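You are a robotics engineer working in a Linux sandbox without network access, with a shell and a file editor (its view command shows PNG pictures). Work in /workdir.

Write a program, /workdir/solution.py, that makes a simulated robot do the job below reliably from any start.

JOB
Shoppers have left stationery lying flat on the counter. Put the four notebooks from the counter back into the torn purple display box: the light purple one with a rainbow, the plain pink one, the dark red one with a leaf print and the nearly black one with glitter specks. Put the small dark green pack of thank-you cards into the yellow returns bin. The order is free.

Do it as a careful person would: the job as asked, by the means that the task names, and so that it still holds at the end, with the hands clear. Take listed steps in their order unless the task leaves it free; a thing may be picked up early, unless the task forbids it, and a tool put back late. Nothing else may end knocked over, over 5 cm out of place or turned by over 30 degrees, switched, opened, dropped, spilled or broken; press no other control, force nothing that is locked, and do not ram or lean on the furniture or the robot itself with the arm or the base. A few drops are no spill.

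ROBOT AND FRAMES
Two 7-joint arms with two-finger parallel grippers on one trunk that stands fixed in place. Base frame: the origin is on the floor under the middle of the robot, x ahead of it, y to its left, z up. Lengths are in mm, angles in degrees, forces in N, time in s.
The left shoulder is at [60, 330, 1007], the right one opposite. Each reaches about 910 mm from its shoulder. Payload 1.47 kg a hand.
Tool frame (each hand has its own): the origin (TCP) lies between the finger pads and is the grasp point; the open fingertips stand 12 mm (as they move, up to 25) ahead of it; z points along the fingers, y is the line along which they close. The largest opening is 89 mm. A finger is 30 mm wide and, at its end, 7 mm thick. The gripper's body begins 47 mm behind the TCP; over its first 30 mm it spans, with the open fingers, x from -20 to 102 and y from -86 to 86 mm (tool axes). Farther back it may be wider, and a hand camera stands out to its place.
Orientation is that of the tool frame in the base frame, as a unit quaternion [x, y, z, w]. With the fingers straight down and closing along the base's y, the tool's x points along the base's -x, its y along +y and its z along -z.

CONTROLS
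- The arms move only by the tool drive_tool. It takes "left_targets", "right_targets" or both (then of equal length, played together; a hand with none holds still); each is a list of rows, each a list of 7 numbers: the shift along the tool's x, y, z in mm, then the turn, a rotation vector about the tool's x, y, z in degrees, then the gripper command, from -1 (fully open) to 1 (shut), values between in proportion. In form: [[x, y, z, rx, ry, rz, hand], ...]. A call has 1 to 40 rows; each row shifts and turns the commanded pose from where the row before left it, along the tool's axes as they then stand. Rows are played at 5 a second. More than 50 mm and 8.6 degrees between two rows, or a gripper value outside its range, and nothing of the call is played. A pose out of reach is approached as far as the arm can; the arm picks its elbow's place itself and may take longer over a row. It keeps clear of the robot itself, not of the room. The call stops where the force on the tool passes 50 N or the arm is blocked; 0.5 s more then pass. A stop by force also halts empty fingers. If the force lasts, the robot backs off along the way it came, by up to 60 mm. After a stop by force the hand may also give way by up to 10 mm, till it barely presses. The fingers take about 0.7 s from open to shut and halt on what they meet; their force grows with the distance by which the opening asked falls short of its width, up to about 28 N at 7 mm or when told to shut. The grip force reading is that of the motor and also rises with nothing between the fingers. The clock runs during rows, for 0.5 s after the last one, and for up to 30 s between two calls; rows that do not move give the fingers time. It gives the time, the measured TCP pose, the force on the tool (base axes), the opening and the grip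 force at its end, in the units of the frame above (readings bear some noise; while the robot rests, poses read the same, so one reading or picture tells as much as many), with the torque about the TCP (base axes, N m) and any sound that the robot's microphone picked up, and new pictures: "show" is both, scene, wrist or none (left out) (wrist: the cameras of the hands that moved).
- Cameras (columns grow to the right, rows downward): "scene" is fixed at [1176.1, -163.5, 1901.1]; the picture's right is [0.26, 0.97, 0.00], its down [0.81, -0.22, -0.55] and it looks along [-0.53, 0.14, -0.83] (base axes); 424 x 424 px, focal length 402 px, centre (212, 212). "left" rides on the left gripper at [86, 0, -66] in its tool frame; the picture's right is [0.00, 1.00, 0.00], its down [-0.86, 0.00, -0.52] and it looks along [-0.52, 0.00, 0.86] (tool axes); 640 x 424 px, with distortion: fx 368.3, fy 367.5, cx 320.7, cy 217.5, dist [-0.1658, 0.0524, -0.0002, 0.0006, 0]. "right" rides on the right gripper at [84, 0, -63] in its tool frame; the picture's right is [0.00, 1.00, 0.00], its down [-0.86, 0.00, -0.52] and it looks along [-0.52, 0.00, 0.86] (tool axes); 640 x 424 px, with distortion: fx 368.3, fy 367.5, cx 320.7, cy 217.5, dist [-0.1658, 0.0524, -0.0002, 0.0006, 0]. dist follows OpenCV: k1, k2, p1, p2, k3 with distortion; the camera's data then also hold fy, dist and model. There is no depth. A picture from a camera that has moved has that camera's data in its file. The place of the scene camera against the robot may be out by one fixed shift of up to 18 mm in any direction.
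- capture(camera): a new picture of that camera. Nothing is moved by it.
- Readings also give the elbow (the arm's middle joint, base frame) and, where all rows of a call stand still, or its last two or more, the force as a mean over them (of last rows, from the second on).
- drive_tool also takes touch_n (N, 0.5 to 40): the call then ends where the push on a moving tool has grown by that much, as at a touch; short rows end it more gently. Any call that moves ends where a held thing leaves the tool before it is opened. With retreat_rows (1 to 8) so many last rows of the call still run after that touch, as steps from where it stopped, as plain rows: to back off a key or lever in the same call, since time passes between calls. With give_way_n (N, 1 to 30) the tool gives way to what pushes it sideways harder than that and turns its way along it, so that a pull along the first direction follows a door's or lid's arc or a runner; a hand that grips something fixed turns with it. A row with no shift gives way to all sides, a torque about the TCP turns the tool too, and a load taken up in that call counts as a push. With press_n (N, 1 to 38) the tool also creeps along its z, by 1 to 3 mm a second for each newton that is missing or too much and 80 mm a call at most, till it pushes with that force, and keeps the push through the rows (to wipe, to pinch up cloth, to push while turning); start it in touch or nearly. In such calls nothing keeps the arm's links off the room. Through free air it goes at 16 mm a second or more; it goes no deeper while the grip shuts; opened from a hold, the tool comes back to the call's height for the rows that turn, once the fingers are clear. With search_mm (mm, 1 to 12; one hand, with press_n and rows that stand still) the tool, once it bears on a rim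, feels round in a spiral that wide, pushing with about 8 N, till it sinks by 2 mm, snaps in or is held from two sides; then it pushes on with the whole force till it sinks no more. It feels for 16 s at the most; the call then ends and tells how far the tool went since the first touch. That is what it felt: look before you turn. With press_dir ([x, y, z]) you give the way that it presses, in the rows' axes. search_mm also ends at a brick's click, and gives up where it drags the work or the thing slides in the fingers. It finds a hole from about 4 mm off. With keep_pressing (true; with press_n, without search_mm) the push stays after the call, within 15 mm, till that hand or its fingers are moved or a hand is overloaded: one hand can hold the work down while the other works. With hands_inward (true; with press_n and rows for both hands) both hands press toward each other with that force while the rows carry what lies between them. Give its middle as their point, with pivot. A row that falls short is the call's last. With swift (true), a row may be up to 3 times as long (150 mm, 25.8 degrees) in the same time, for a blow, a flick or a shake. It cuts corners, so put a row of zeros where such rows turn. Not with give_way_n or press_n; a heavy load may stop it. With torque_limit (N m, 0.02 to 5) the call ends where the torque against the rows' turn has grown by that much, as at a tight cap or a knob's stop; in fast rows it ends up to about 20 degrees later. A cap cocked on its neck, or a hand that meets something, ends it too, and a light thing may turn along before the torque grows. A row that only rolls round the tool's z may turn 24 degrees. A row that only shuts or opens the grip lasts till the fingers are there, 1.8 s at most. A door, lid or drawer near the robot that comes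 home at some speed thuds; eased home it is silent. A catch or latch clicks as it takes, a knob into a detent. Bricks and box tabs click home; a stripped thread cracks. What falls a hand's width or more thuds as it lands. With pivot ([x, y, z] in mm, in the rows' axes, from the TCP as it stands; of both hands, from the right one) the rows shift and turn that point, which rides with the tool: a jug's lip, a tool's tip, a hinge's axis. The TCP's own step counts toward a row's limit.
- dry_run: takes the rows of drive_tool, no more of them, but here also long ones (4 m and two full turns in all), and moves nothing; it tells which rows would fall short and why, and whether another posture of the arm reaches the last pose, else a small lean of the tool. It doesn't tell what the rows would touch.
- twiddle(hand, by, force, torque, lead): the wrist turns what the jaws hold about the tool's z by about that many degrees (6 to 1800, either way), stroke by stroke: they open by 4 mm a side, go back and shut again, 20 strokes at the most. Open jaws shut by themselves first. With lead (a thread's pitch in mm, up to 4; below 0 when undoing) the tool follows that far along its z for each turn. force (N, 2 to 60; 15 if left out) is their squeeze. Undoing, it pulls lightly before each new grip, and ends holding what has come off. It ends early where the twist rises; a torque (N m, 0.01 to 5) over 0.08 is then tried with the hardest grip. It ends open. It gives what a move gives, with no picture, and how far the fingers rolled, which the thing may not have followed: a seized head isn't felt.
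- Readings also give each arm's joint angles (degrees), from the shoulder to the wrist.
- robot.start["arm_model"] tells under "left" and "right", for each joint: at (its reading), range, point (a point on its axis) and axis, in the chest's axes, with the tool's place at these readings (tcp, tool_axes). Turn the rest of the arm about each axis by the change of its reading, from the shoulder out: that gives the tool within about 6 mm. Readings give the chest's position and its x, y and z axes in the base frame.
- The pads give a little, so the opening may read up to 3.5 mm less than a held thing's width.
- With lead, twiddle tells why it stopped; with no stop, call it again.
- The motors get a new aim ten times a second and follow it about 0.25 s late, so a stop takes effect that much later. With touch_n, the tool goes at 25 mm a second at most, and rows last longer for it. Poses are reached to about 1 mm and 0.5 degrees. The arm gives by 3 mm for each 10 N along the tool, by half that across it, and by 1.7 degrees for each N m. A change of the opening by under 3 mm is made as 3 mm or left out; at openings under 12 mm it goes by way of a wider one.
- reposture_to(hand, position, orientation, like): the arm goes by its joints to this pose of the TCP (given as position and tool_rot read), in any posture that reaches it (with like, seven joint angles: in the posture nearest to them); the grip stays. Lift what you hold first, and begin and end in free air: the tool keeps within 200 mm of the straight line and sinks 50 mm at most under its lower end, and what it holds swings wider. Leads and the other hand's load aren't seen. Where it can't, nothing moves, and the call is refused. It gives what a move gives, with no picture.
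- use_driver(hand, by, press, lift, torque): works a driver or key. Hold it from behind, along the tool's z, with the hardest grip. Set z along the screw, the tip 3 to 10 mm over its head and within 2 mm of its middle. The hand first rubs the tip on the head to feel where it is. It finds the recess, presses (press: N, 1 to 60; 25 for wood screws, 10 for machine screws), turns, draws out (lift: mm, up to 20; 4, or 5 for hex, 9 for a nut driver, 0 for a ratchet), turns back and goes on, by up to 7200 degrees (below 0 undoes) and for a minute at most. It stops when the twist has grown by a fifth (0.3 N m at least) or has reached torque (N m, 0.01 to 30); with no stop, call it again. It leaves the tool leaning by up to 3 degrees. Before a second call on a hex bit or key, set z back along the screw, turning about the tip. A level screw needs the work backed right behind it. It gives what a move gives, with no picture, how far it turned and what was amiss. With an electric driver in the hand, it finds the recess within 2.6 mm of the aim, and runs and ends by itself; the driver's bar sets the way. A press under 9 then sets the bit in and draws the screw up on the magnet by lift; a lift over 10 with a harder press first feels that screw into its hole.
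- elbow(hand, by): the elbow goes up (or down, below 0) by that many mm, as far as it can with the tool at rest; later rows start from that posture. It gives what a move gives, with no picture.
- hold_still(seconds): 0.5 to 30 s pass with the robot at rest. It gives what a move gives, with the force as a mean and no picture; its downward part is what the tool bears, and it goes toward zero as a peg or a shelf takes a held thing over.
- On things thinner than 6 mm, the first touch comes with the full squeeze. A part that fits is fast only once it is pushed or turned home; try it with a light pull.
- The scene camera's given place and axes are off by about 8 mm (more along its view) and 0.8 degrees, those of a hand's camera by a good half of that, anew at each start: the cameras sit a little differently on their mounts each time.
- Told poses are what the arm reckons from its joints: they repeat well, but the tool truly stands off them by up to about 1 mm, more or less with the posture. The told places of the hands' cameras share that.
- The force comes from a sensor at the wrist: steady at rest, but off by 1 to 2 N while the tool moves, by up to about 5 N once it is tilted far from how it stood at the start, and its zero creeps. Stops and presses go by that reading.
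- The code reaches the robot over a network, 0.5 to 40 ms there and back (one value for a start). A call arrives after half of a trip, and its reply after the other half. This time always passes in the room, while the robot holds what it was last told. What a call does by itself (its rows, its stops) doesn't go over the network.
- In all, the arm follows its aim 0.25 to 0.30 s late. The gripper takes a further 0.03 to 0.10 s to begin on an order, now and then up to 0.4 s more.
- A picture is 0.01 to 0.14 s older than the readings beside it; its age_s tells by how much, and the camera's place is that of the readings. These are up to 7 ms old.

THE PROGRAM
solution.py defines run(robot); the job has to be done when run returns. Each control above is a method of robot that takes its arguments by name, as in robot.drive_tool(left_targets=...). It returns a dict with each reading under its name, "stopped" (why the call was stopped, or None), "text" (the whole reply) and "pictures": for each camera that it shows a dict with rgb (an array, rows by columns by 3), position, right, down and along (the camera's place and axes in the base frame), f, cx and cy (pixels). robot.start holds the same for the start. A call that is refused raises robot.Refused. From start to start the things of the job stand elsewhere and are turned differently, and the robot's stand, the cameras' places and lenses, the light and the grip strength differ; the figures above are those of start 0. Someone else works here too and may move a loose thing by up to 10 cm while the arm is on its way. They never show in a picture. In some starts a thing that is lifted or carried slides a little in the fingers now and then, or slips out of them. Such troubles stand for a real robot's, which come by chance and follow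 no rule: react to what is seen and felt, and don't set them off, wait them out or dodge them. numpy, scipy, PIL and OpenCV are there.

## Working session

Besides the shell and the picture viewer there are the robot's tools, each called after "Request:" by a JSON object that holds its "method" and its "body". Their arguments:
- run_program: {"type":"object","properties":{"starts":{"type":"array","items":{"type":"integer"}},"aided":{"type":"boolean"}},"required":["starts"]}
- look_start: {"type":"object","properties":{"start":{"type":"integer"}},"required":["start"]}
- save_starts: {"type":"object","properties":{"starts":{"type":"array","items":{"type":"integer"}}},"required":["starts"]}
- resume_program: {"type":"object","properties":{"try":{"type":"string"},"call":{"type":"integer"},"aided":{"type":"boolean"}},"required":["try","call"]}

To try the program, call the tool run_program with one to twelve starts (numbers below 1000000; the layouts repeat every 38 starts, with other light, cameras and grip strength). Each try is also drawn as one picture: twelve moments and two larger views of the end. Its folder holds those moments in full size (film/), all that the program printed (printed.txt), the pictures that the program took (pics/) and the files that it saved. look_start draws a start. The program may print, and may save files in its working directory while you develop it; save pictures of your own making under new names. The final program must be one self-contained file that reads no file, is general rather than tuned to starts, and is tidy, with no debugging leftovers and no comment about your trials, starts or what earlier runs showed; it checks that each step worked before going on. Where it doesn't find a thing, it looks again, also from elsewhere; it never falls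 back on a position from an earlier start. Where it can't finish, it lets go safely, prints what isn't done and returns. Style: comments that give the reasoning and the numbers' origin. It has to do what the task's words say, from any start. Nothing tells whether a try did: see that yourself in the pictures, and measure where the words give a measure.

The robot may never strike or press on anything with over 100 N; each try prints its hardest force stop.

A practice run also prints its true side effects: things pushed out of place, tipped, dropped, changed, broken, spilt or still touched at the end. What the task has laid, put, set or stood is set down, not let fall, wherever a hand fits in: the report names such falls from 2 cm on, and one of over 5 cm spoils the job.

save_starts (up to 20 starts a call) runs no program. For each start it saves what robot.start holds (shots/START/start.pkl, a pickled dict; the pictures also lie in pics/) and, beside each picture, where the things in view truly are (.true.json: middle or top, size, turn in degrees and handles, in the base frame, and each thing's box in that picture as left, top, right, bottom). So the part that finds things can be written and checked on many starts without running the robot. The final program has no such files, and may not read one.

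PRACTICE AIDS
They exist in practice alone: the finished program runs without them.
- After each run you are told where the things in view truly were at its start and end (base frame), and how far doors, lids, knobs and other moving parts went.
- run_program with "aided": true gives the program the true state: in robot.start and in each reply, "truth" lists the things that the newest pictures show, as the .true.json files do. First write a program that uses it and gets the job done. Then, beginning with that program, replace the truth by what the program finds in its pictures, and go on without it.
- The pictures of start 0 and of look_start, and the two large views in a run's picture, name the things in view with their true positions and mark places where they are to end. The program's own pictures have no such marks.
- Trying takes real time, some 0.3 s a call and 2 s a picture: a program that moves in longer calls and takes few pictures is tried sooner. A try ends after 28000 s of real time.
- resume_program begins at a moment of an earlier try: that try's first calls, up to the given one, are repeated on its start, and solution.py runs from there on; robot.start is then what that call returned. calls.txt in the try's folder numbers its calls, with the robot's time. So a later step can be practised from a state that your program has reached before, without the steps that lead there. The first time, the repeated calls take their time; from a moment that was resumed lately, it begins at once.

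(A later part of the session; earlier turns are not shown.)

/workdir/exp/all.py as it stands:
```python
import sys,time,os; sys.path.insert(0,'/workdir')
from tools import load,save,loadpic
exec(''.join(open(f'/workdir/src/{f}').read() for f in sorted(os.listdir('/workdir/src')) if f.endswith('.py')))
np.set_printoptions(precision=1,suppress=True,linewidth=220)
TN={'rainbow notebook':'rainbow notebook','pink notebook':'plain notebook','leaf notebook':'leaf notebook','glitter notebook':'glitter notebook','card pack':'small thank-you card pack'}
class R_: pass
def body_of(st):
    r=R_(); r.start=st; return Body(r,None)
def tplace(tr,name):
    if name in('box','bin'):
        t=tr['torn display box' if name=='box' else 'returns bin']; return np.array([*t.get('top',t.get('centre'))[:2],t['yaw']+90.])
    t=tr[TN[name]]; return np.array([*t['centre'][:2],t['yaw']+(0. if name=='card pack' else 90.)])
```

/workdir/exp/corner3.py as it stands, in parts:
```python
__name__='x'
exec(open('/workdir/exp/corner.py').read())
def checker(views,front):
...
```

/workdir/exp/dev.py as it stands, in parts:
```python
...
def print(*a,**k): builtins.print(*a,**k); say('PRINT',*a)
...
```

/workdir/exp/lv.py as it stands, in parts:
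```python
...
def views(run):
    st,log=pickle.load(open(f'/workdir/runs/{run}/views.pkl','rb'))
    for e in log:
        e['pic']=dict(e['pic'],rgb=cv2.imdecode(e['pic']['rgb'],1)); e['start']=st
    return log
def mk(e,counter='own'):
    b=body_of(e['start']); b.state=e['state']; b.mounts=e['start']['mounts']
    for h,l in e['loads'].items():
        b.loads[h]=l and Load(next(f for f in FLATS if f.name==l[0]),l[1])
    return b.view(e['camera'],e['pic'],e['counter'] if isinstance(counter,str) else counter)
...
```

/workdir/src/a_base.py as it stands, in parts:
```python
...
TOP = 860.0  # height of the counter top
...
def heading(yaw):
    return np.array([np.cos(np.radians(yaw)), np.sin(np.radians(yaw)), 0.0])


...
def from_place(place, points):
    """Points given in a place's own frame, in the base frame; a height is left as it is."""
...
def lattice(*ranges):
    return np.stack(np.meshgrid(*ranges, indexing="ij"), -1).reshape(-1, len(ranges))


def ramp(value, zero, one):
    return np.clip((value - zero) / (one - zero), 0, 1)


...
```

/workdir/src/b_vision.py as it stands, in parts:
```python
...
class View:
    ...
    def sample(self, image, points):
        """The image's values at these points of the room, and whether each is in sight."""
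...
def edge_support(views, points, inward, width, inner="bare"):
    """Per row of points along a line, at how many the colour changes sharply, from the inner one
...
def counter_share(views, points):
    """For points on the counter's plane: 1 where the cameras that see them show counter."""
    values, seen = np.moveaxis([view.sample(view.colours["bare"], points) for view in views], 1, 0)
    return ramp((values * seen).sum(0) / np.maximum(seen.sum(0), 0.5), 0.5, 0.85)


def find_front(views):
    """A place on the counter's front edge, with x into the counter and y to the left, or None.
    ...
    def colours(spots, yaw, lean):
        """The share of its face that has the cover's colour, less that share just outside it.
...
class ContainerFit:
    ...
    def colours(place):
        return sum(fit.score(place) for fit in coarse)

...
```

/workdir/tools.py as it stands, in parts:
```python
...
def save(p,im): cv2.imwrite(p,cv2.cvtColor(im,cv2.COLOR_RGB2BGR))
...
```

```bash
cd /workdir; cat exp/lv.py exp/sv.py exp/dev.py; ls -d 028* tries 2>/dev/null | head; ls
```

```text
# load views of a run: L=views(run); v=mk(L,i)
exec(open('/workdir/exp/all.py').read())
import pickle
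def views(run):
    st,log=pickle.load(open(f'/workdir/runs/{run}/views.pkl','rb'))
    for e in log:
        e['pic']=dict(e['pic'],rgb=cv2.imdecode(e['pic']['rgb'],1)); e['start']=st
    return log
def mk(e,counter='own'):
    b=body_of(e['start']); b.state=e['state']; b.mounts=e['start']['mounts']
    for h,l in e['loads'].items():
        b.loads[h]=l and Load(next(f for f in FLATS if f.name==l[0]),l[1])
    return b.view(e['camera'],e['pic'],e['counter'] if isinstance(counter,str) else counter)
def tp(e,name):
    n={'box':'torn display box','bin':'returns bin'}.get(name) or TN[name]
    t=e['truth'].get(n)
    return None if t is None else combine(np.array([*t.get('top',t.get('centre'))[:2],t['yaw']+(0. if name=='card pack' else 90.)]),(1.5,-2,2) if name=='box' else (0,0,0))
def overlay(v,kind,place,im=None,col=(255,0,0),sc=2):
    if im is None: im=cv2.resize(v.cam['rgb'],None,fx=sc,fy=sc,interpolation=cv2.INTER_CUBIC)
    for f in container_faces(kind):
        for a,b in zip(f,np.roll(f,-1,0)):
            for uv in v.project(from_place(place,np.linspace(a,b,25))): cv2.circle(im,np.round((uv+.5)*sc-.5).astype(int),1,col,-1)
    return im
# sv.py run out cols scale idx...
exec(open('/workdir/exp/lv.py').read())
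L=views(sys.argv[1]); cols=int(sys.argv[3]); sc=float(sys.argv[4]); ims=[]
for i in map(int,sys.argv[5:]):
    im=cv2.resize(L[i]['pic']['rgb'],None,fx=sc,fy=sc,interpolation=cv2.INTER_AREA); im=cv2.copyMakeBorder(im,0,0,0,int(640*sc+.5)-im.shape[1],0); cv2.putText(im,str(i),(3,16),0,0.6,(255,0,0),2); ims.append(im)
while len(ims)%cols: ims.append(ims[0]*0)
save(sys.argv[2],np.vstack([np.hstack(ims[i:i+cols]) for i in range(0,len(ims),cols)]))


# ======== development hooks (not part of the final program) ========
import pickle, time
np.set_printoptions(precision=1, suppress=True, linewidth=220)
TN={'rainbow notebook':'rainbow notebook','pink notebook':'plain notebook','leaf notebook':'leaf notebook','glitter notebook':'glitter notebook','card pack':'small thank-you card pack','box':'torn display box','bin':'returns bin'}
DEV={'truth':{}, 'log':[], 'job':None, 't0':time.time()}
OUT=[]
def say(*a): OUT.append(a and ' '.join(['[%.0f|%.0f]'%(DEV['job'].body.state['clock'] if DEV['job'] else 0,time.time()-DEV['t0']),*map(str,a)])); open('log.txt','a').write(OUT[-1]+'\n')
def say0(*a): print('[%.0f|%.0f]'%(DEV['job'].body.state['clock'] if DEV['job'] else 0,time.time()-DEV['t0']),*a,flush=True)
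def tplace(name):
    t=DEV['truth'].get(TN[name])
    if t is None: return None
    return combine(np.array([*t.get('top',t.get('centre'))[:2],t['yaw']+(0. if name=='card pack' else 90.)]),(1.5,-2,2) if name=='box' else (0,0,0))
class Spy:
    def __init__(s,r): s.r=r; s.start=r.start; s.Refused=r.Refused; s.note(r.start); s.n=0
    def note(s,rep):
        if rep.get('pictures'): DEV['truth']={k:t for k,t in DEV['truth'].items() if k in (TN['box'],TN['bin']) or (rep.get('truth') and not DEV.get('moved'))}
        for t in rep.get('truth',[]) or []: DEV['truth'][t['name']]=t
    def __getattr__(s,k):
        f=getattr(s.r,k)
        def g(**a):
            s.n+=1; t=DEV['job'].body.state['clock'] if DEV['job'] else 0
            try: rep=f(**a)
            except s.Refused as e: say('REFUSED',k,e); raise
            if 'press_n' in a: DEV['moved']=True
            s.note(rep)
            if k=='reposture_to':
                d=np.array(rep[a['hand']+'_joint angles'])-a['like']
                if abs(d).max()>14: say('  hop deviates',a['hand'],np.array(a['like']),d,'%.1fs'%(rep['clock']-t))
            if k=='dry_run' and any('short' in x and rep[x] for x in rep): say('  dry_run:',rep['text'][:300].replace('\n',' '))
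            if rep.get('stopped') and 'as much as was asked' not in rep['stopped']: say('  STOP',k,rep['stopped'])
            for line in rep.get('text','').split('\n'):
                if 'sound' in line or 'hear' in line: say('  SOUND',line)
            return rep
        return g
_view=Body.view
def view(self,camera,picture,counter):
    v=_view(self,camera,picture,counter); v.index=len(DEV['log'])
    DEV['log'].append(dict(pic=picture,camera=camera,state={k:x for k,x in self.state.items() if k not in('pictures','text','truth')},loads={h:l and (l.flat.name,l.depth) for h,l in self.loads.items()},counter=counter,truth=dict(DEV['truth']),homes=dict(DEV['job'].homes),done=[f.name for f in DEV['job'].done]))
    return v
Body.view=view
def err(p,t,period): return 'NONE' if p is None else (f'{p}' if t is None else f'err {np.array([*(p-t)[:2],wrap(p[2]-t[2],period)])}')
_ff=find_flat
def find_flat(views,flat,counter,near=None,**k):
    p=_ff(views,flat,counter,near,**k); t=tplace(flat.name)
    o=DEV['job'].places.get(flat)
    if p is not None and o is not None and np.hypot(*(p-o)[:2])>22: say('  MOVED',flat.name,[v.index for v in views],(p-o)[:2],round(wrap(p[2]-o[2],180)))
    if (near is not None and DEV.get('spot')) or p is not None: say('  see',flat.name,[v.index for v in views],err(p,t,180),'' if p is None else relative(counter,p))
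    if USE_TRUTH and t is not None and (p is not None or near is not None): return t
    return p
_fc=find_container
def find_container(views,kind,counter,near=None):
    p=_fc(views,kind,counter,near); t=tplace(kind)
    if p is not None and kind in DEV['job'].homes and np.hypot(*(p-DEV['job'].homes[kind])[:2])>9: say('  MOVED',kind,p-DEV['job'].homes[kind])
    say('  see',kind,[v.index for v in views],err(p,t,360 if kind=='box' else 180))
    return t if USE_TRUTH and t is not None else p
_si=shows_inside
def shows_inside(v,f,h):
    r=_si(v,f,h); say('  inside',f.name,v.index,r); return r
_hs=has_shifted
def has_shifted(*a):
    r=_hs(*a); say('  shifted',a[2],a[0].index,a[1].index,'MOVED' if r else 'no'); return r
_fe=front_edge
def front_edge(*a):
    r=_fe(*a); say('  edge',r); return r
def wrap_method(cls,name,show=lambda s,a,r:''):
    f=getattr(cls,name)
    def g(self,*a,**k):
        if name!='begin': say(name,*[getattr(x,'name',x) for x in a if isinstance(x,(str,Flat))],'call',self.robot.n)
        r=f(self,*a,**k); t=show(self,a,r)
        if t: say(' ',name,'->',t)
        return r
    setattr(cls,name,g)
for n in ('find','find_home','slide','pinch','stand','lay','put_away','recover','put_back','is_home','strays','retrieve'): wrap_method(Job,n)
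wrap_method(Job,'find_counter',lambda s,a,r:f'{s.counter} mounts {s.body.mounts["left"]} {s.body.mounts["right"]}')
wrap_method(Body,'begin',lambda s,a,r:f"{r.hand} cost {r.cost:.0f} q {s.joints(r.hand)} {'' if r.detail is None else r.detail if not isinstance(r.detail[0],Load) else (r.detail[0].depth,round(r.detail[0].aside))}")
_glide=Body.glide
_travel=Body.travel
def travel(self,hand,goal):
    r=_travel(self,hand,goal)
    if not r: say('  REFUSED no route',hand,self.joints(hand),goal)
    return r
Body.travel=travel
def glide(self,hand,poses,pace=(35,7),**o):
    r=_glide(self,hand,poses,pace,**o)
    if o: say('  glide',list(o)[0],'touched' if r else '','off',self.pose(hand)[0]-poses[-1][0],'F',self.state[hand+'_force'],'gap',self.gap(hand))
    return r
Body.glide=glide
_init=Job.__init__
def init(self,robot): _init(self,robot); DEV['job']=self
Job.__init__=init
import builtins
def print(*a,**k): builtins.print(*a,**k); say('PRINT',*a)
_run=run
def run(robot):
    try: _run(Spy(robot))
    finally:
        say('end')
        for e in DEV['log']: e['pic']=dict(e['pic'],rgb=cv2.imencode('.png',e['pic']['rgb'])[1])
        pickle.dump(({k:v for k,v in robot.start.items() if k!='pictures'}|{'mounts':DEV['job'].body.mounts},DEV['log']),open('views.pkl','wb'))
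_fu=find_upright
def find_upright(vs,f,n):
    r=_fu(vs,f,n); say('  PRINT UPRIGHT',f.name,[v.index for v in vs],'near',n,r and r[0],r and r[1][:,2]); DEV['log'][vs[-1].index]['upright']=(f.name,n,[v.index for v in vs]); return r
_sp=Job.spot
def spot(self,*a):
    DEV['spot']=True
    try: return _sp(self,*a)
    finally: DEV['spot']=False
Job.spot=spot
_la=lies_at
def lies_at(v,f,p):
    r=_la(v,f,p); DEV['log'][v.index]['touch']=(f.name,p); say('  lies_at',f.name,v.index,r); return r
build.sh
ed.py
exp
mont.py
o.png
pics
runs
shots
sm.py
solution.py
src
src_bak1
src_bak2
start0
tmp
tools.py
```

```bash
cd /workdir; cat src/b_vision.py | sed -n 1,270p
```

```text
# ------------------------------------------------------------------------------------ vision

class View:
    """One picture, with its colours taken relative to the counter top's."""

    def __init__(self, picture, mount, centres, radii, counter):
        """mount: how far the camera sits from its told place, along the picture's axes. The
        spheres cover the robot's own parts, which block the view."""
        self.cam = picture
        self.basis = np.array([picture[k] for k in ("right", "down", "along")], float)
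        self.eye = picture["position"] + mount @ self.basis
        self.on_hand = "dist" in picture
        rgb = cv2.GaussianBlur(picture["rgb"].astype(np.float32), (0, 0), 0.7)
        self.shape = rgb.shape[:2]
        self.seen = np.ones(self.shape, np.float32)
        depths = (centres - self.eye) @ self.basis[2]
        blur = 4 if self.on_hand else 22  # how far the camera's told place may be out
        for uv, depth, radius in zip(self.project(centres), depths, radii):
            if depth > radius + 25:
                cv2.circle(self.seen, uv.astype(int), int(self.cam["f"] * (radius + blur) / depth), 0, -1)
        logs = np.log(rgb + 4)
        logs -= self.counter_colour(logs, counter)
        self.colours = self.classify(logs[..., 1], logs[..., 0] - logs[..., 1],
                                     logs[..., 2] - logs[..., 1])
        self.logs, self.light = logs, np.log(rgb.max(2) + 4)
        # The floor is like the counter but for 0.06 to 0.11 less blue, which the grain would hide.
        blue = cv2.GaussianBlur(logs[..., 2] - logs[..., 1], (0, 0), 1.5)
        self.colours["bare"] = self.colours["counter"] * ramp(blue, -0.06, -0.025)
        self.colours["top"] = np.max([self.colours[name] for name in
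                                      ("bare", *(flat.colour for flat in FLATS))], 0)

    def counter_colour(self, logs, counter):
        """The counter is the largest bright and nearly neutral surface; the floor is warmer."""
        pixels = logs[::3, ::3][self.seen[::3, ::3] > 0]
        if counter is not None:
            strip = lattice(np.arange(10, 260, 8), np.arange(-1300, -10, 8), [TOP])
            values, seen = self.sample(logs, from_place(counter, strip))
            if seen.sum() > 150:
                pixels = values[seen > 0.99]
        warmth = pixels[:, 0] - pixels[:, 2]
        magenta = (pixels[:, 0] + pixels[:, 2]) / 2 - pixels[:, 1]
        plain = ((warmth > -0.15) & (warmth < 0.4) & (magenta > -0.11) & (magenta < 0.04)
                 & (pixels[:, 1] > np.percentile(pixels[:, 1], 95) - 0.4))
        if plain.sum() < 30:
            return np.median(pixels, axis=0)
        pixels, warmth = pixels[plain], warmth[plain]
        counts, edges = np.histogram(warmth, np.arange(-0.15, 0.41, 0.01))
        counts = ndimage.gaussian_filter1d(counts.astype(float), 2)
        mode = edges[np.argmax(counts * np.exp(-3 * np.maximum(edges[:-1], 0.1)))]
        return np.median(pixels[abs(warmth - mode) < 0.05], axis=0)

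    @staticmethod
    def classify(light, red, blue):
        """How well each pixel fits each colour, 0 to 1, from log brightness and log ratios to
        green. The ramps lie between the values measured for the things and their neighbours."""
        magenta = (red + blue) / 2
        pastel = ramp(magenta, 0.02, 0.09) * ramp(blue, 0.02, 0.1) * ramp(light, -0.7, -0.5)
        return {
            "counter": ramp(np.hypot(red, blue), 0.15, 0.06) * ramp(light, -0.45, -0.2),
            "lilac": pastel,
            "pink": pastel * ramp(red, 0.02, 0.1),
            "red": ramp(red - blue, 0.08, 0.3) * ramp(blue, -0.04, 0.05) * ramp(light, -0.1, -0.4),
            "plum": (ramp(light, -0.2, -0.6) * ramp(magenta, 0.03, 0.08)
                     * ramp(red - blue, 0.2, 0.08) * ramp(light, -1.9, -1.5)),
            "green": ramp(red, -0.06, -0.16) * ramp(light, -0.1, -0.4) * ramp(blue, -0.3, -0.18),
            "box outside": ramp(blue, 0.04, 0.14) * ramp(red - blue, -0.02, -0.08)
                           * ramp(magenta, 0.03, 0.08) * ramp(light, -1.4, -1.1),
            "box inside": (ramp(red, 0.08, 0.18) * ramp(blue, 0.0, -0.1) * ramp(blue, -0.75, -0.55)
                           * ramp(light, -0.35, -0.6)),
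            "bin": ramp(blue, -0.45, -0.75) * ramp(red, 0.55, 0.4) * ramp(red, -0.05, 0.03),
        }

    def in_shade(self, flat):
        """The pixels that have the colour of a thing's cover when it is turned from the light."""
        red, light, blue = np.moveaxis(self.logs, 2, 0)
        spread = 0.75, 0.07 + 0.22 * abs(flat.shaded[1]), 0.13  # shade alters brightness far more than hue
        apart = (np.dstack([light, red - light, blue - light]) - flat.shaded) / spread
        return np.linalg.norm(apart, axis=2) < 1

    def project(self, points):
        """Pixel positions; points behind the camera or far outside the lens go off the picture."""
        local = (np.asarray(points, float) - self.eye) @ self.basis.T
        depth = np.maximum(local[..., 2], 1.0)
        x, y = local[..., 0] / depth, local[..., 1] / depth
        if self.on_hand:
            k1, k2 = self.cam["dist"][:2]  # the tangential terms are below half a pixel
            r2 = np.minimum(x * x + y * y, 2.0)
            x, y = x * (1 + k1 * r2 + k2 * r2 * r2), y * (1 + k1 * r2 + k2 * r2 * r2)
        uv = np.stack([self.cam["cx"] + self.cam["f"] * x,
                       self.cam["cy"] + self.cam.get("fy", self.cam["f"]) * y], -1)
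        uv[local[..., 2] < 1] = -8000
        return np.clip(uv, -8000, 8000)

    def sample(self, image, points):
        """The image's values at these points of the room, and whether each is in sight."""
        uv = self.project(points).astype(np.float32)
        shape = uv.shape[:-1]
        count = int(np.prod(shape))
        uv = np.resize(uv, (count // 1024 + 1, 1024, 2))  # remap limits the length of a side
        values = cv2.remap(image, uv, None, cv2.INTER_LINEAR).reshape(-1, *image.shape[2:])
        seen = cv2.remap(self.seen, uv, None, cv2.INTER_LINEAR).ravel()
        return values[:count].reshape(shape + image.shape[2:]), seen[:count].reshape(shape)

    def without(self, hulls):
        """The same view with the hulls of these point sets taken as hidden."""
        view = copy.copy(self)
        view.seen = self.seen.copy()
        for points in hulls:
            points = points[(points - self.eye) @ self.basis[2] > 5]
            if len(points) > 2:
                cv2.fillConvexPoly(view.seen, cv2.convexHull(self.project(points).astype(np.int32)), 0)
        return view


# The outline of an open finger as its own camera sees it: straight pieces in the tool's frame,
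# up the back, over the tip and down the pad. Fitted to pictures.
FINGER_OUTLINE = np.array([[(15, 53.5, -24), (15, 53.5, -6)], [(15, 52.5, -4), (15, 52.5, 9.5)],
                           [(15, 51.5, 11), (15, 46.8, 11)], [(12, 44.4, 10.4), (-12, 44.4, 10.4)],
                           [(-13.5, 44.4, 5.4), (-13.5, 44.4, -10.6)]])


def find_mount(views, position, rotation):
    """How far a hand's camera sits from where these views have it, going by where its black
    fingers show. They are fully open in all views; the tool's pose is that of the last one."""
    view, light = views[-1], np.max([view.light for view in views], 0)  # the brightest background
    mirror = np.array([(1, 1, 1), (1, -1, 1)])[:, None, None]
    starts, ends = np.moveaxis(position + FINGER_OUTLINE * mirror @ rotation.T, 2, 0)
    points = np.linspace(starts, ends, 10)
    out = np.cross(points - view.eye, ends - starts) * mirror[..., 1]
    out /= np.linalg.norm(out, axis=-1, keepdims=True)

    def best(shifts, width):
        moved = points - (shifts @ view.basis)[:, None, None, None]
        contrast = sum(np.tanh(view.sample(light, moved + out * w)[0] - view.sample(light, moved - out * w)[0])
                       for w in (width, width / 2)).mean((1, 2, 3))
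        return contrast.max(), shifts[np.argmax(contrast)]

    found = []
    for depth in np.arange(-20, 21, 4.0):  # the error is largest along the view
        _, shift = best(lattice(*[np.arange(-12, 13, 1.5)] * 2, [depth]), 1.8)
        found.append(best(shift + lattice(*[np.linspace(-2, 2, 9)] * 3), 0.7))
    _, shift = max(found, key=lambda f: f[0])
    return best(shift + lattice(*[np.linspace(-1, 1, 9)] * 3), 0.4)[1]


def edge_support(views, points, inward, width, inner="bare"):
    """Per row of points along a line, at how many the colour changes sharply, from the inner one
    to one that is neither the counter's nor that of a thing lying on it."""
    total = 0
    for view in views:
        sides = points + inward * width, points - inward * width
        (first, seen_in), (second, seen_out) = (view.sample(view.logs, side) for side in sides)
        fits = view.sample(view.colours[inner], sides[0])[0] * (1 - view.sample(view.colours["top"], sides[1])[0])
        sharp = ramp(np.linalg.norm(first - second, axis=-1), 0.04, 0.12)
        total = total + (fits * sharp * seen_in * seen_out).sum(-1)
    return total


def counter_share(views, points):
    """For points on the counter's plane: 1 where the cameras that see them show counter."""
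    values, seen = np.moveaxis([view.sample(view.colours["bare"], points) for view in views], 1, 0)
    return ramp((values * seen).sum(0) / np.maximum(seen.sum(0), 0.5), 0.5, 0.85)


def find_front(views):
    """A place on the counter's front edge, with x into the counter and y to the left, or None.
    First the tightest line with next to no counter before it, then where the colour changes."""
    def lines(offsets, yaw, pitch):
        points = lattice(offsets, np.arange(-1200, 800, pitch), [TOP]).reshape(len(offsets), -1, 3)
        return from_place((0, 0, yaw), points)

    offsets, yaws = np.arange(-100, 700, 10.0), np.arange(-75, 76, 2.5)
    masses = [counter_share(views, lines(offsets, yaw, 15)).sum(1) for yaw in yaws]
    table = ndimage.correlate1d(masses, np.r_[np.full(22, -1.6), 0, np.linspace(1, 0, 22)])
    table[:, (offsets < 120) | (offsets > 480)] = 0  # inside the robot's stand, or out of its reach
    i, j = np.unravel_index(np.argmax(table), table.shape)
    line = offsets[j], yaws[i]
    for widths, steps in (((8, 14, 22), (8, 1.2)), ((2, 4, 8), (2, 0.3))):
        line, support = climb(lambda p: np.mean([edge_support(
            views, lines([p[0]], p[1], 5), heading(p[1]), w) for w in widths]), line, steps, 3)
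    return combine((0, 0, line[1]), (line[0], 0, 0)) if support * 5 > 150 else None  # mm seen


def find_corner(views, front):
    """The counter's frame: the place of its front left corner, or None."""
    ends = np.arange(-500, 1100, 2.0)
    points = lattice(np.arange(5, 200, 5), ends, [TOP]).reshape(-1, len(ends), 3)
    points = from_place(front, points.transpose(1, 0, 2))
    inward = heading(front[2] - 90)  # a notebook may cover the end, and then stands in for it
    support = np.mean([edge_support(views, points, inward, w, "top") for w in (3, 7, 14)], 0)
    beyond = ndimage.correlate1d(counter_share(views, points[:, :30]).mean(1),
                                 np.r_[np.zeros(141), np.full(120, 1 / 120)], mode="constant")
    support *= ramp(beyond, 0.3, 0.1)  # no more counter from 20 to 260 mm on
    return combine(front, (0, ends[np.argmax(support)], 0)) if support.max() * 5 > 30 else None


def front_edge(view, counter, near):
    """How far the front edge beside a point lies from where it is expected, in this picture."""
    along = into_place(counter, near[:2])[1] + np.arange(-220, 220, 3.0)
    shifts = np.arange(-20, 20.1, 0.5)
    points = lattice(shifts, along[along < -5], [TOP]).reshape(len(shifts), -1, 3)
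    support = np.mean([edge_support([view], from_place(counter, points), heading(counter[2]), w)
                       for w in (1, 2, 4)], 0)
    return shifts[np.argmax(support)] if support.max() * 3 > 30 else None  # mm seen


def flat_fit(view, flat, place, bands, lift=0.0):
    """Per side, how clearly the cover's colour ends there; and the share of it that is seen."""
    half = np.array([flat.length, flat.width]) / 2
    normals = np.array([[1, 0], [0, 1], [-1, 0], [0, -1]])
    along = np.linspace(-0.92, 0.92, 24)[None, :, None] * normals[:, None, ::-1]
    rim = (normals[:, None] + along) * half
    shifts = np.outer([-1, 1], bands)[:, :, None, None, None] * normals[:, None]
    points = rim + shifts
    points = np.concatenate([points, np.full_like(points[..., :1], TOP + flat.thick + lift)], -1)
    values, seen = view.sample(view.colours[flat.colour], from_place(place, points))
    seen = seen[0] * seen[1]
    return ((values[0] - values[1]) * seen).mean((0, 2)), seen.mean((0, 2))


def flat_cover(view, flat, place):
    """The share of the visible cover that has the thing's colour, and the visible share."""
    points = lattice(np.linspace(-0.43, 0.43, 36) * flat.length,
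                     np.linspace(-0.43, 0.43, 26) * flat.width, [TOP + flat.thick])
    points = from_place(place, points)
    values, seen = view.sample(view.colours[flat.colour], points)
    tinted = values * seen > 0.5
    if flat.colour in ("lilac", "pink") and tinted.sum() > 20:
        # Their hues measure 0.05 and -0.08, but a bright light takes the pink down to -0.06;
        # the rainbow's yellow tells them apart even then.
        red, green, blue = view.sample(view.logs, points)[0].T
        hue = np.median((red - green - 0.4 * (blue - green))[tinted])
        yellow = np.mean((blue < green - 0.03)[seen > 0.5])
        if (hue - 3 * yellow > -0.062) != (flat.colour == "pink"):
            return 0.0, seen.mean()
    return (values * seen).sum() / max(seen.sum(), 1), seen.mean()


def find_flat(views, flat, counter, near=None, radius=170):
    """The place of a thing lying on the counter, or None."""
    pitch = 5.0
    if near is None:
        xs, ys = np.arange(-120, 620, pitch), np.arange(LANE_END - 120, 120, pitch)
    else:
        centre = into_place(counter, near[:2])
        xs, ys = (c + np.arange(-radius - 100, radius + 100, pitch) for c in centre)
    grid = from_place(counter, lattice(xs, ys, [TOP + flat.thick])).reshape(len(xs), len(ys), 3)
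    tint, weight = 0, 0
    for view in views:
        values, seen = view.sample(view.colours[flat.colour], grid)
        tint, weight = tint + values * seen, weight + seen
    tint = (tint / np.maximum(weight, 1)).astype(np.float32)

    # Coarse: a rectangle of the cover's colour with other colours all round it.
    cells = lattice(*[np.arange(-23, 24) * pitch] * 2)
    yaws = np.arange(0, 180, 10.0)
    scores = []
    for yaw in yaws:
        out = (abs(into_place(np.array([0, 0, yaw]), cells)) - (flat.length / 2, flat.width / 2)).max(1)
        inner, ring = out < 0, (out >= 0) & (out < 20)
        kernel = (inner / inner.sum() - ring / ring.sum()).reshape(47, 47).astype(np.float32)
        scores.append(cv2.filter2D(tint, -1, kernel, borderType=cv2.BORDER_CONSTANT))
    best_yaw, best = np.argmax(scores, 0), np.max(scores, 0)
    best[(xs < -15)[:, None] | (ys > 15) | (ys < LANE_END)] = 0  # a thing's middle lies over the counter
    for (x, y, _), half in FOOTPRINTS:  # the goods in the tray have like colours
        best[(abs(xs - x) < half[0])[:, None] & (abs(ys - y) < half[1])] = 0
    peaks = np.argwhere((best == ndimage.maximum_filter(best, 13)) & (best > 0.2))

    # Fine: the four sides, in each picture on its own since each camera errs differently.
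    found = []
```

```bash
cd /workdir; export OMP_NUM_THREADS=1; cat build.sh; ls runs/028_start30; python3 - <<'E'
exec(open('/workdir/exp/lv.py').read())
L=views('028_start30')
for i,e in enumerate(L): print(i,e['camera'],e['counter'],np.round(e['pic']['position']))
E
python3 exp/sv.py 028_start30 tmp/a.png 3 0.7 0 1 2 3 4 5 6 7 8
```

```text
#!/bin/bash
# build.sh final | dev | truth | survey
cd /workdir
cat src/*.py > solution.py
case $1 in
 dev) cat exp/dev.py >> solution.py; echo "USE_TRUTH=False" >> solution.py;;
 truth) cat exp/dev.py >> solution.py; echo "USE_TRUTH=True" >> solution.py;;
 survey) cat exp/dev.py >> solution.py; printf "USE_TRUTH=False\nJob.work=lambda s:None\n" >> solution.py;;
esac
python3 -c "import ast;ast.parse(open('solution.py').read())"
calls.txt
film
film.png
log.txt
pics
printed.txt
solution.py
views.pkl
0 scene None [  853. -1052.  2137.]
1 left None [ 229.  -53. 1284.]
2 right None [ 175. -291. 1347.]
3 left None [ 215.  -53. 1314.]
4 right None [ 162. -291. 1377.]
5 left [401.9 226.7 -28.7] [ 453.   49. 1281.]
6 left [498.  402.1 -28.7] [ 547.  223. 1285.]
7 left [491.3 389.8 -28.7] [ 401.  246. 1255.]
8 left [587.4 565.2 -28.7] [ 639.  390. 1285.]
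```

View /workdir/tmp/a.png

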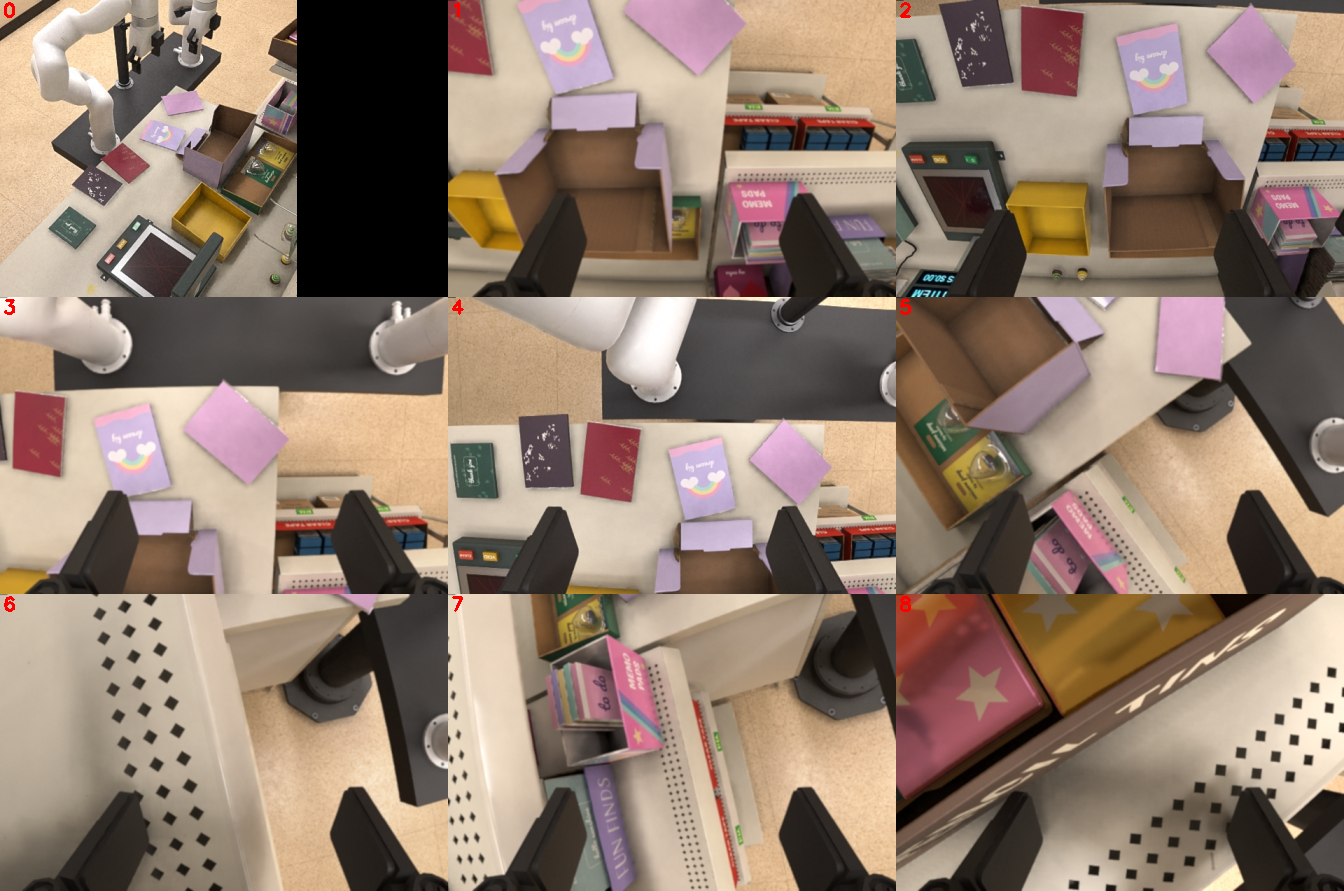

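```bash
cd /workdir; export OMP_NUM_THREADS=1; cat exp/corner.py; cat exp/all.py | head -30; cat > exp/f30.py <<'E'
exec(open('/workdir/exp/lv.py').read())
L=views('028_start30')
V=[mk(e) for e in L[1:5]]
xs=np.arange(-100,800,5.);ys=np.arange(-1200,800,5.)
P=lattice(xs,ys,[TOP]).reshape(len(xs),len(ys),3)
ims=[counter_share(V,P)]+[v.sample(v.colours['bare'],P)[0]*v.sample(v.colours['bare'],P)[1] for v in V]+[v.sample(v.colours['counter'],P)[0]*v.sample(v.colours['bare'],P)[1] for v in V]
ims.append(ims[0]*0)
im=np.hstack([np.vstack(ims[:5]),np.vstack(ims[5:])])
save('tmp/a.png',np.dstack([im*255]*3).astype(np.uint8))
print(find_front(V))
E
python3 exp/f30.py
```

```text
exec(open('/workdir/exp/lv.py').read())
import glob
def edge2(views, points, inward, width):
    total = 0
    for view in views:
        inner, outer = points + inward * width, points - inward * width
        (a, seen_in), (b, seen_out) = view.sample(view.logs, inner), view.sample(view.logs, outer)
        step = ramp(np.linalg.norm(a - b, axis=-1), 0.05, 0.15)
        thing=np.max([view.colours[f.colour] for f in FLATS],0)
        bare = view.sample(view.colours["counter"], inner)[0] * (1 - view.sample(thing, outer)[0])
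        total = total + (step * bare * seen_in * seen_out).sum(-1)
    return total
def curves(views,front):
    ends = np.arange(-500, 1100, 2.0)
    points = lattice(np.arange(5, 200, 5), ends, [TOP]).reshape(-1, len(ends), 3)
    points = from_place(front, points.transpose(1, 0, 2))
    side = np.mean([edge2(views, points, heading(front[2] - 90), w) for w in (2, 4, 8)], 0)*5
    line=from_place(front,lattice([0],ends,[TOP]))[:,None]
    e=np.mean([edge2(views,line,heading(front[2]),w) for w in (6,10)],0)/len(views)
    stop=ndimage.correlate1d(e,np.r_[np.full(50,1/50),0,np.full(50,-1/50)],mode='constant')
    return ends,side,stop
def cases():
  for d in sorted(glob.glob('/workdir/runs/*/views.pkl')):
    run=d.split('/')[-2]
    try: L=views(run)
    except Exception: continue
    if 'mounts' not in L[0]['start'] or len(L)<7 or L[4]['counter'] is not None or run[:3] in('012','013','014') and run[-1] in '0129' and run!='014_start0': continue
    n=min(i for i,e in enumerate(L) if e['homes'])
    C=L[n]['counter']
    if run=='026_start19': C=np.array([217.6,586,.2])
    k=max(i for i in range(n) if L[i]['counter'] is None or abs(relative(C,L[i]['counter'])[1])>1e-6 and run!='026_start19' or i==5)
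    yield run,L,C,k
if __name__=='__main__':
  ims=[]
  for run,L,C,n in cases():
    out=run[4:]
    for vs in [[mk(e) for e in L[1:5]]]+[[mk(e)] for e in L[5:n+1]]:
        front=combine(C,(0,-400,0)); ends,side,stop=curves(vs,front); s=side*np.maximum(stop,0); k=np.argmax(s); far=abs(ends-ends[k])>30
        out+=' | %4.0f s %3.0f (%3.0f %.2f) 2nd %3.0f'%(ends[k]-400,s[k],side[k],stop[k],s[far].max())
    im=vs[0].cam['rgb'].copy()
    for p in vs[0].project(from_place(C,lattice(np.arange(0,200,10),[0],[TOP]))): cv2.circle(im,p.astype(int),3,(255,0,0),-1)
    ims.append(cv2.putText(cv2.resize(im,(256,170),interpolation=cv2.INTER_AREA),run[9:],(3,16),0,.6,(0,0,255),2))
    print(out)
  while len(ims)%5: ims.append(ims[0]*0)
  save('/workdir/o.png',np.vstack([np.hstack(ims[i:i+5]) for i in range(0,len(ims),5)]))
import sys,time,os; sys.path.insert(0,'/workdir')
from tools import load,save,loadpic
exec(''.join(open(f'/workdir/src/{f}').read() for f in sorted(os.listdir('/workdir/src')) if f.endswith('.py')))
np.set_printoptions(precision=1,suppress=True,linewidth=220)
TN={'rainbow notebook':'rainbow notebook','pink notebook':'plain notebook','leaf notebook':'leaf notebook','glitter notebook':'glitter notebook','card pack':'small thank-you card pack'}
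class R_: pass
def body_of(st):
    r=R_(); r.start=st; return Body(r,None)
def tplace(tr,name):
    if name in('box','bin'):
        t=tr['torn display box' if name=='box' else 'returns bin']; return np.array([*t.get('top',t.get('centre'))[:2],t['yaw']+90.])
    t=tr[TN[name]]; return np.array([*t['centre'][:2],t['yaw']+(0. if name=='card pack' else 90.)])
[ 221.7 -115.5  -27.5]
```

View /workdir/tmp/a.png

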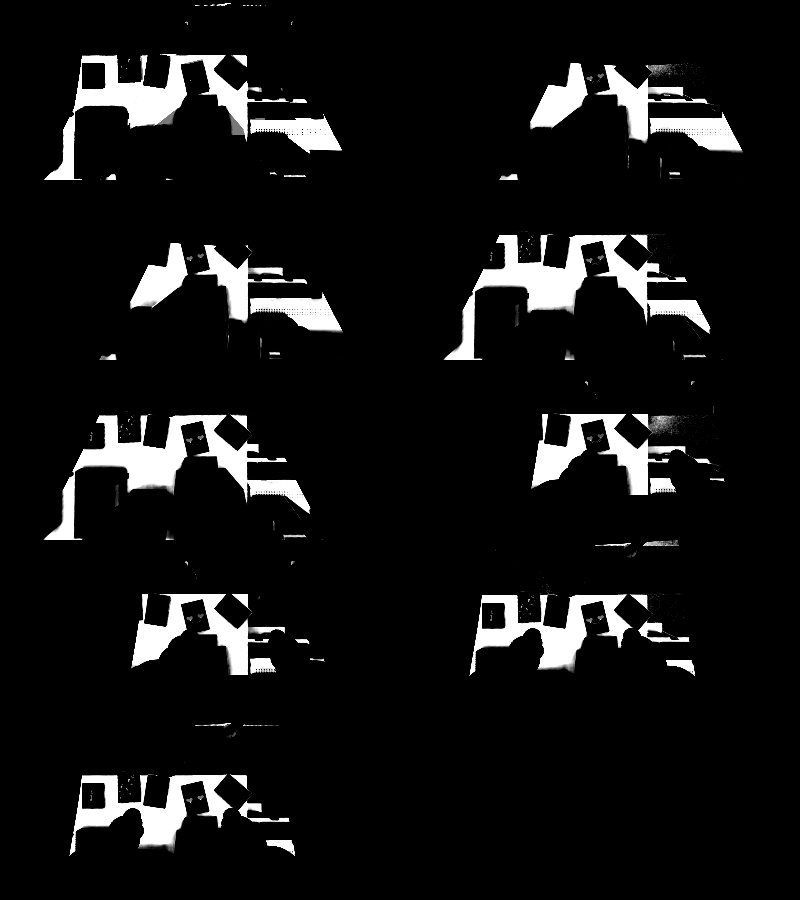

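```bash
cd /workdir; export OMP_NUM_THREADS=1; cat > exp/front2.py <<'E'
exec(open('/workdir/exp/corner.py').read().split("if __name__")[0])
def lines(offsets, yaw, pitch):
    points = lattice(offsets, np.arange(-1200, 800, pitch), [TOP]).reshape(len(offsets), -1, 3)
    return from_place((0, 0, yaw), points)
def allcases():
    for d in sorted(glob.glob('/workdir/runs/*/views.pkl')):
        run=d.split('/')[-2]
        try: L=views(run)
        except Exception: continue
        if 'mounts' not in L[0]['start'] or len(L)<7 or L[4]['counter'] is not None or int(run[:3])<15: continue
        C=L[-1]['counter']
        if run=='026_start19': C=np.array([217.6,586,.2])
        if run=='028_start30': C=np.array([165,30,0.])
        yield run,L,C
if __name__=='__main__':
  for run,L,C in allcases():
    V=[mk(e) for e in L[1:5]]; t=time.time()
    offsets, yaws = np.arange(-100, 700, 10.0), np.arange(-75, 76, 2.5)
    masses = np.array([counter_share(V, lines(offsets, yaw, 15)).sum(1) for yaw in yaws])
    edges = np.array([edge_support(V, lines(offsets, yaw, 15),heading(yaw),12) for yaw in yaws])*15
    before = ndimage.correlate1d(masses, np.r_[np.ones(20), np.zeros(23)],mode='constant')*15/20
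    behind = ndimage.correlate1d(masses, np.r_[np.zeros(23), np.ones(20)],mode='constant')*15/20
    o=C[:2]@heading(C[2])[:2]
    near=(abs(yaws-C[2])<7)[:,None]&(abs(offsets-o)<45)
    ok=((offsets>=120)&(offsets<=480))[None]
    out=run+' o %.0f yaw %.0f'%(o,C[2])
    for name,tab in (('e',edges),('e*',edges*ramp(before/np.maximum(behind,1),0.6,0.1))):
        tab=tab*ok
        a=np.unravel_index(np.argmax(tab*near),tab.shape); b=np.unravel_index(np.argmax(tab*~near),tab.shape)
        out+=' | %s true %4.0f (bef %3.0f beh %3.0f) false %4.0f (%3.0f,%3.0f)'%(name,tab[a],before[a],behind[a],tab[b],offsets[b[1]],yaws[b[0]])
    print(out,'%.1fs'%(time.time()-t),flush=True)
E
python3 exp/front2.py
```

```text
015_start1 o 179 yaw -0 | e true 1057 (bef   1 beh 439) false  442 (300,-12) | e* true 1057 (bef   1 beh 439) false  389 (290,-12) 0.8s
015_start15 o 218 yaw 45 | e true 1897 (bef   0 beh 672) false  871 (170, 50) | e* true 1897 (bef   0 beh 672) false  871 (170, 50) 0.8s
015_start16 o 175 yaw -1 | e true 1113 (bef   5 beh 480) false  505 (220, -5) | e* true 1113 (bef   5 beh 480) false  505 (220, -5) 0.8s
015_start2 o 216 yaw 45 | e true 1877 (bef   0 beh 722) false  627 (150, 50) | e* true 1877 (bef   0 beh 722) false  627 (150, 50) 0.8s
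015_start4 o 270 yaw -0 | e true 2016 (bef   6 beh 686) false  624 (250,  8) | e* true 2016 (bef   6 beh 686) false  624 (250,  8) 0.8s
015_start5 o 175 yaw 0 | e true 1144 (bef   2 beh 486) false  555 (390,  0) | e* true 1144 (bef   2 beh 486) false  381 (270,-18) 0.8s
021_start12 o 218 yaw 0 | e true 1278 (bef   3 beh 664) false  440 (200,  8) | e* true 1278 (bef   3 beh 664) false  440 (200,  8) 0.8s
021_start13 o 262 yaw 45 | e true 2124 (bef   1 beh 494) false  809 (310, 40) | e* true 2124 (bef   1 beh 494) false  809 (310, 40) 0.8s
021_start14 o 224 yaw 45 | e true 2359 (bef   0 beh 640) false  784 (160, 50) | e* true 2359 (bef   0 beh 640) false  784 (160, 50) 0.8s
021_start6 o 274 yaw 0 | e true 2094 (bef   0 beh 629) false  635 (260,  8) | e* true 2094 (bef   0 beh 629) false  635 (260,  8) 0.8s
021_start7 o 270 yaw -0 | e true 2314 (bef   0 beh 711) false  598 (250,  8) | e* true 2314 (bef   0 beh 711) false  580 (290, -8) 0.8s
021_start8 o 221 yaw 0 | e true 1987 (bef   1 beh 665) false  460 (240,  8) | e* true 1987 (bef   1 beh 665) false  419 (180, -8) 0.8s
026_start10 o 267 yaw 0 | e true 2231 (bef   0 beh 709) false  605 (270,  8) | e* true 2231 (bef   0 beh 709) false  605 (270,  8) 0.8s
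026_start11 o 264 yaw 0 | e true 2385 (bef   0 beh 619) false  598 (250,  8) | e* true 2385 (bef   0 beh 619) false  598 (250,  8) 0.8s
026_start17 o 265 yaw 45 | e true 1947 (bef   0 beh 758) false  716 (210, 50) | e* true 1947 (bef   0 beh 758) false  716 (210, 50) 0.8s
026_start18 o 222 yaw 45 | e true 1720 (bef   0 beh 691) false  693 (170, 50) | e* true 1720 (bef   0 beh 691) false  693 (170, 50) 0.8s
026_start19 o 220 yaw 0 | e true 2035 (bef   5 beh 580) false  590 (220,  8) | e* true 2035 (bef   5 beh 580) false  590 (220,  8) 0.7s
026_start9 o 318 yaw 0 | e true 1945 (bef   0 beh 842) false  801 (320,  8) | e* true 1945 (bef   0 beh 842) false  801 (320,  8) 0.9s
027_start20 o 222 yaw 0 | e true 1994 (bef   3 beh 718) false  500 (190, -8) | e* true 1994 (bef   3 beh 718) false  500 (190, -8) 1.0s
027_start22 o 220 yaw 45 | e true 1752 (bef   1 beh 708) false  642 (240, 38) | e* true 1752 (bef   1 beh 708) false  642 (240, 38) 0.9s
027_start23 o 172 yaw 45 | e true 1793 (bef   0 beh 580) false  776 (230, 38) | e* true 1793 (bef   0 beh 580) false  776 (230, 38) 0.7s
027_start24 o 272 yaw -0 | e true 2323 (bef   0 beh 714) false  579 (280,  8) | e* true 2323 (bef   0 beh 714) false  564 (270,  8) 0.6s
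027_start25 o 216 yaw 45 | e true 2074 (bef   4 beh 544) false  622 (170, 50) | e* true 2074 (bef   4 beh 544) false  619 (170, 50) 0.7s
027_start27 o 274 yaw 0 | e true 2859 (bef   0 beh 638) false  737 (220, -8) | e* true 2859 (bef   0 beh 638) false  737 (220, -8) 0.7s
028_start26 o 266 yaw 0 | e true 2055 (bef   2 beh 668) false  623 (260,  8) | e* true 2055 (bef   2 beh 668) false  610 (260,  8) 0.7s
028_start28 o 217 yaw 45 | e true 2169 (bef   0 beh 732) false  764 (170, 48) | e* true 2169 (bef   0 beh 732) false  764 (170, 48) 0.7s
028_start29 o 223 yaw 45 | e true 1683 (bef   0 beh 698) false  693 (270, 40) | e* true 1683 (bef   0 beh 698) false  693 (270, 40) 0.7s
028_start30 o 165 yaw 0 | e true  956 (bef   2 beh 429) false  706 (390,  0) | e* true  956 (bef   2 beh 429) false  524 (300,-10) 0.9s
028_start31 o 219 yaw 45 | e true 2147 (bef   0 beh 555) false  786 (170, 50) | e* true 2147 (bef   0 beh 555) false  786 (170, 50) 0.9s
028_start32 o 275 yaw -0 | e true 1767 (bef   0 beh 670) false  546 (240,  8) | e* true 1767 (bef   0 beh 670) false  546 (240,  8) 0.8s
028_start33 o 319 yaw 0 | e true 2847 (bef   0 beh 715) false  805 (310,  8) | e* true 2847 (bef   0 beh 715) false  794 (310,  8) 0.7s
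028_start34 o 266 yaw 45 | e true 1825 (bef   0 beh 529) false  635 (220, 50) | e* true 1825 (bef   0 beh 529) false  635 (220, 50) 0.8s
028_start35 o 169 yaw 45 | e true 2112 (bef   0 beh 660) false  687 (220, 40) | e* true 2112 (bef   0 beh 660) false  687 (220, 40) 0.7s
028_start57 o 222 yaw 0 | e true 2275 (bef   1 beh 627) false  530 (200,  8) | e* true 2275 (bef   1 beh 627) false  530 (200,  8) 0.7s
```

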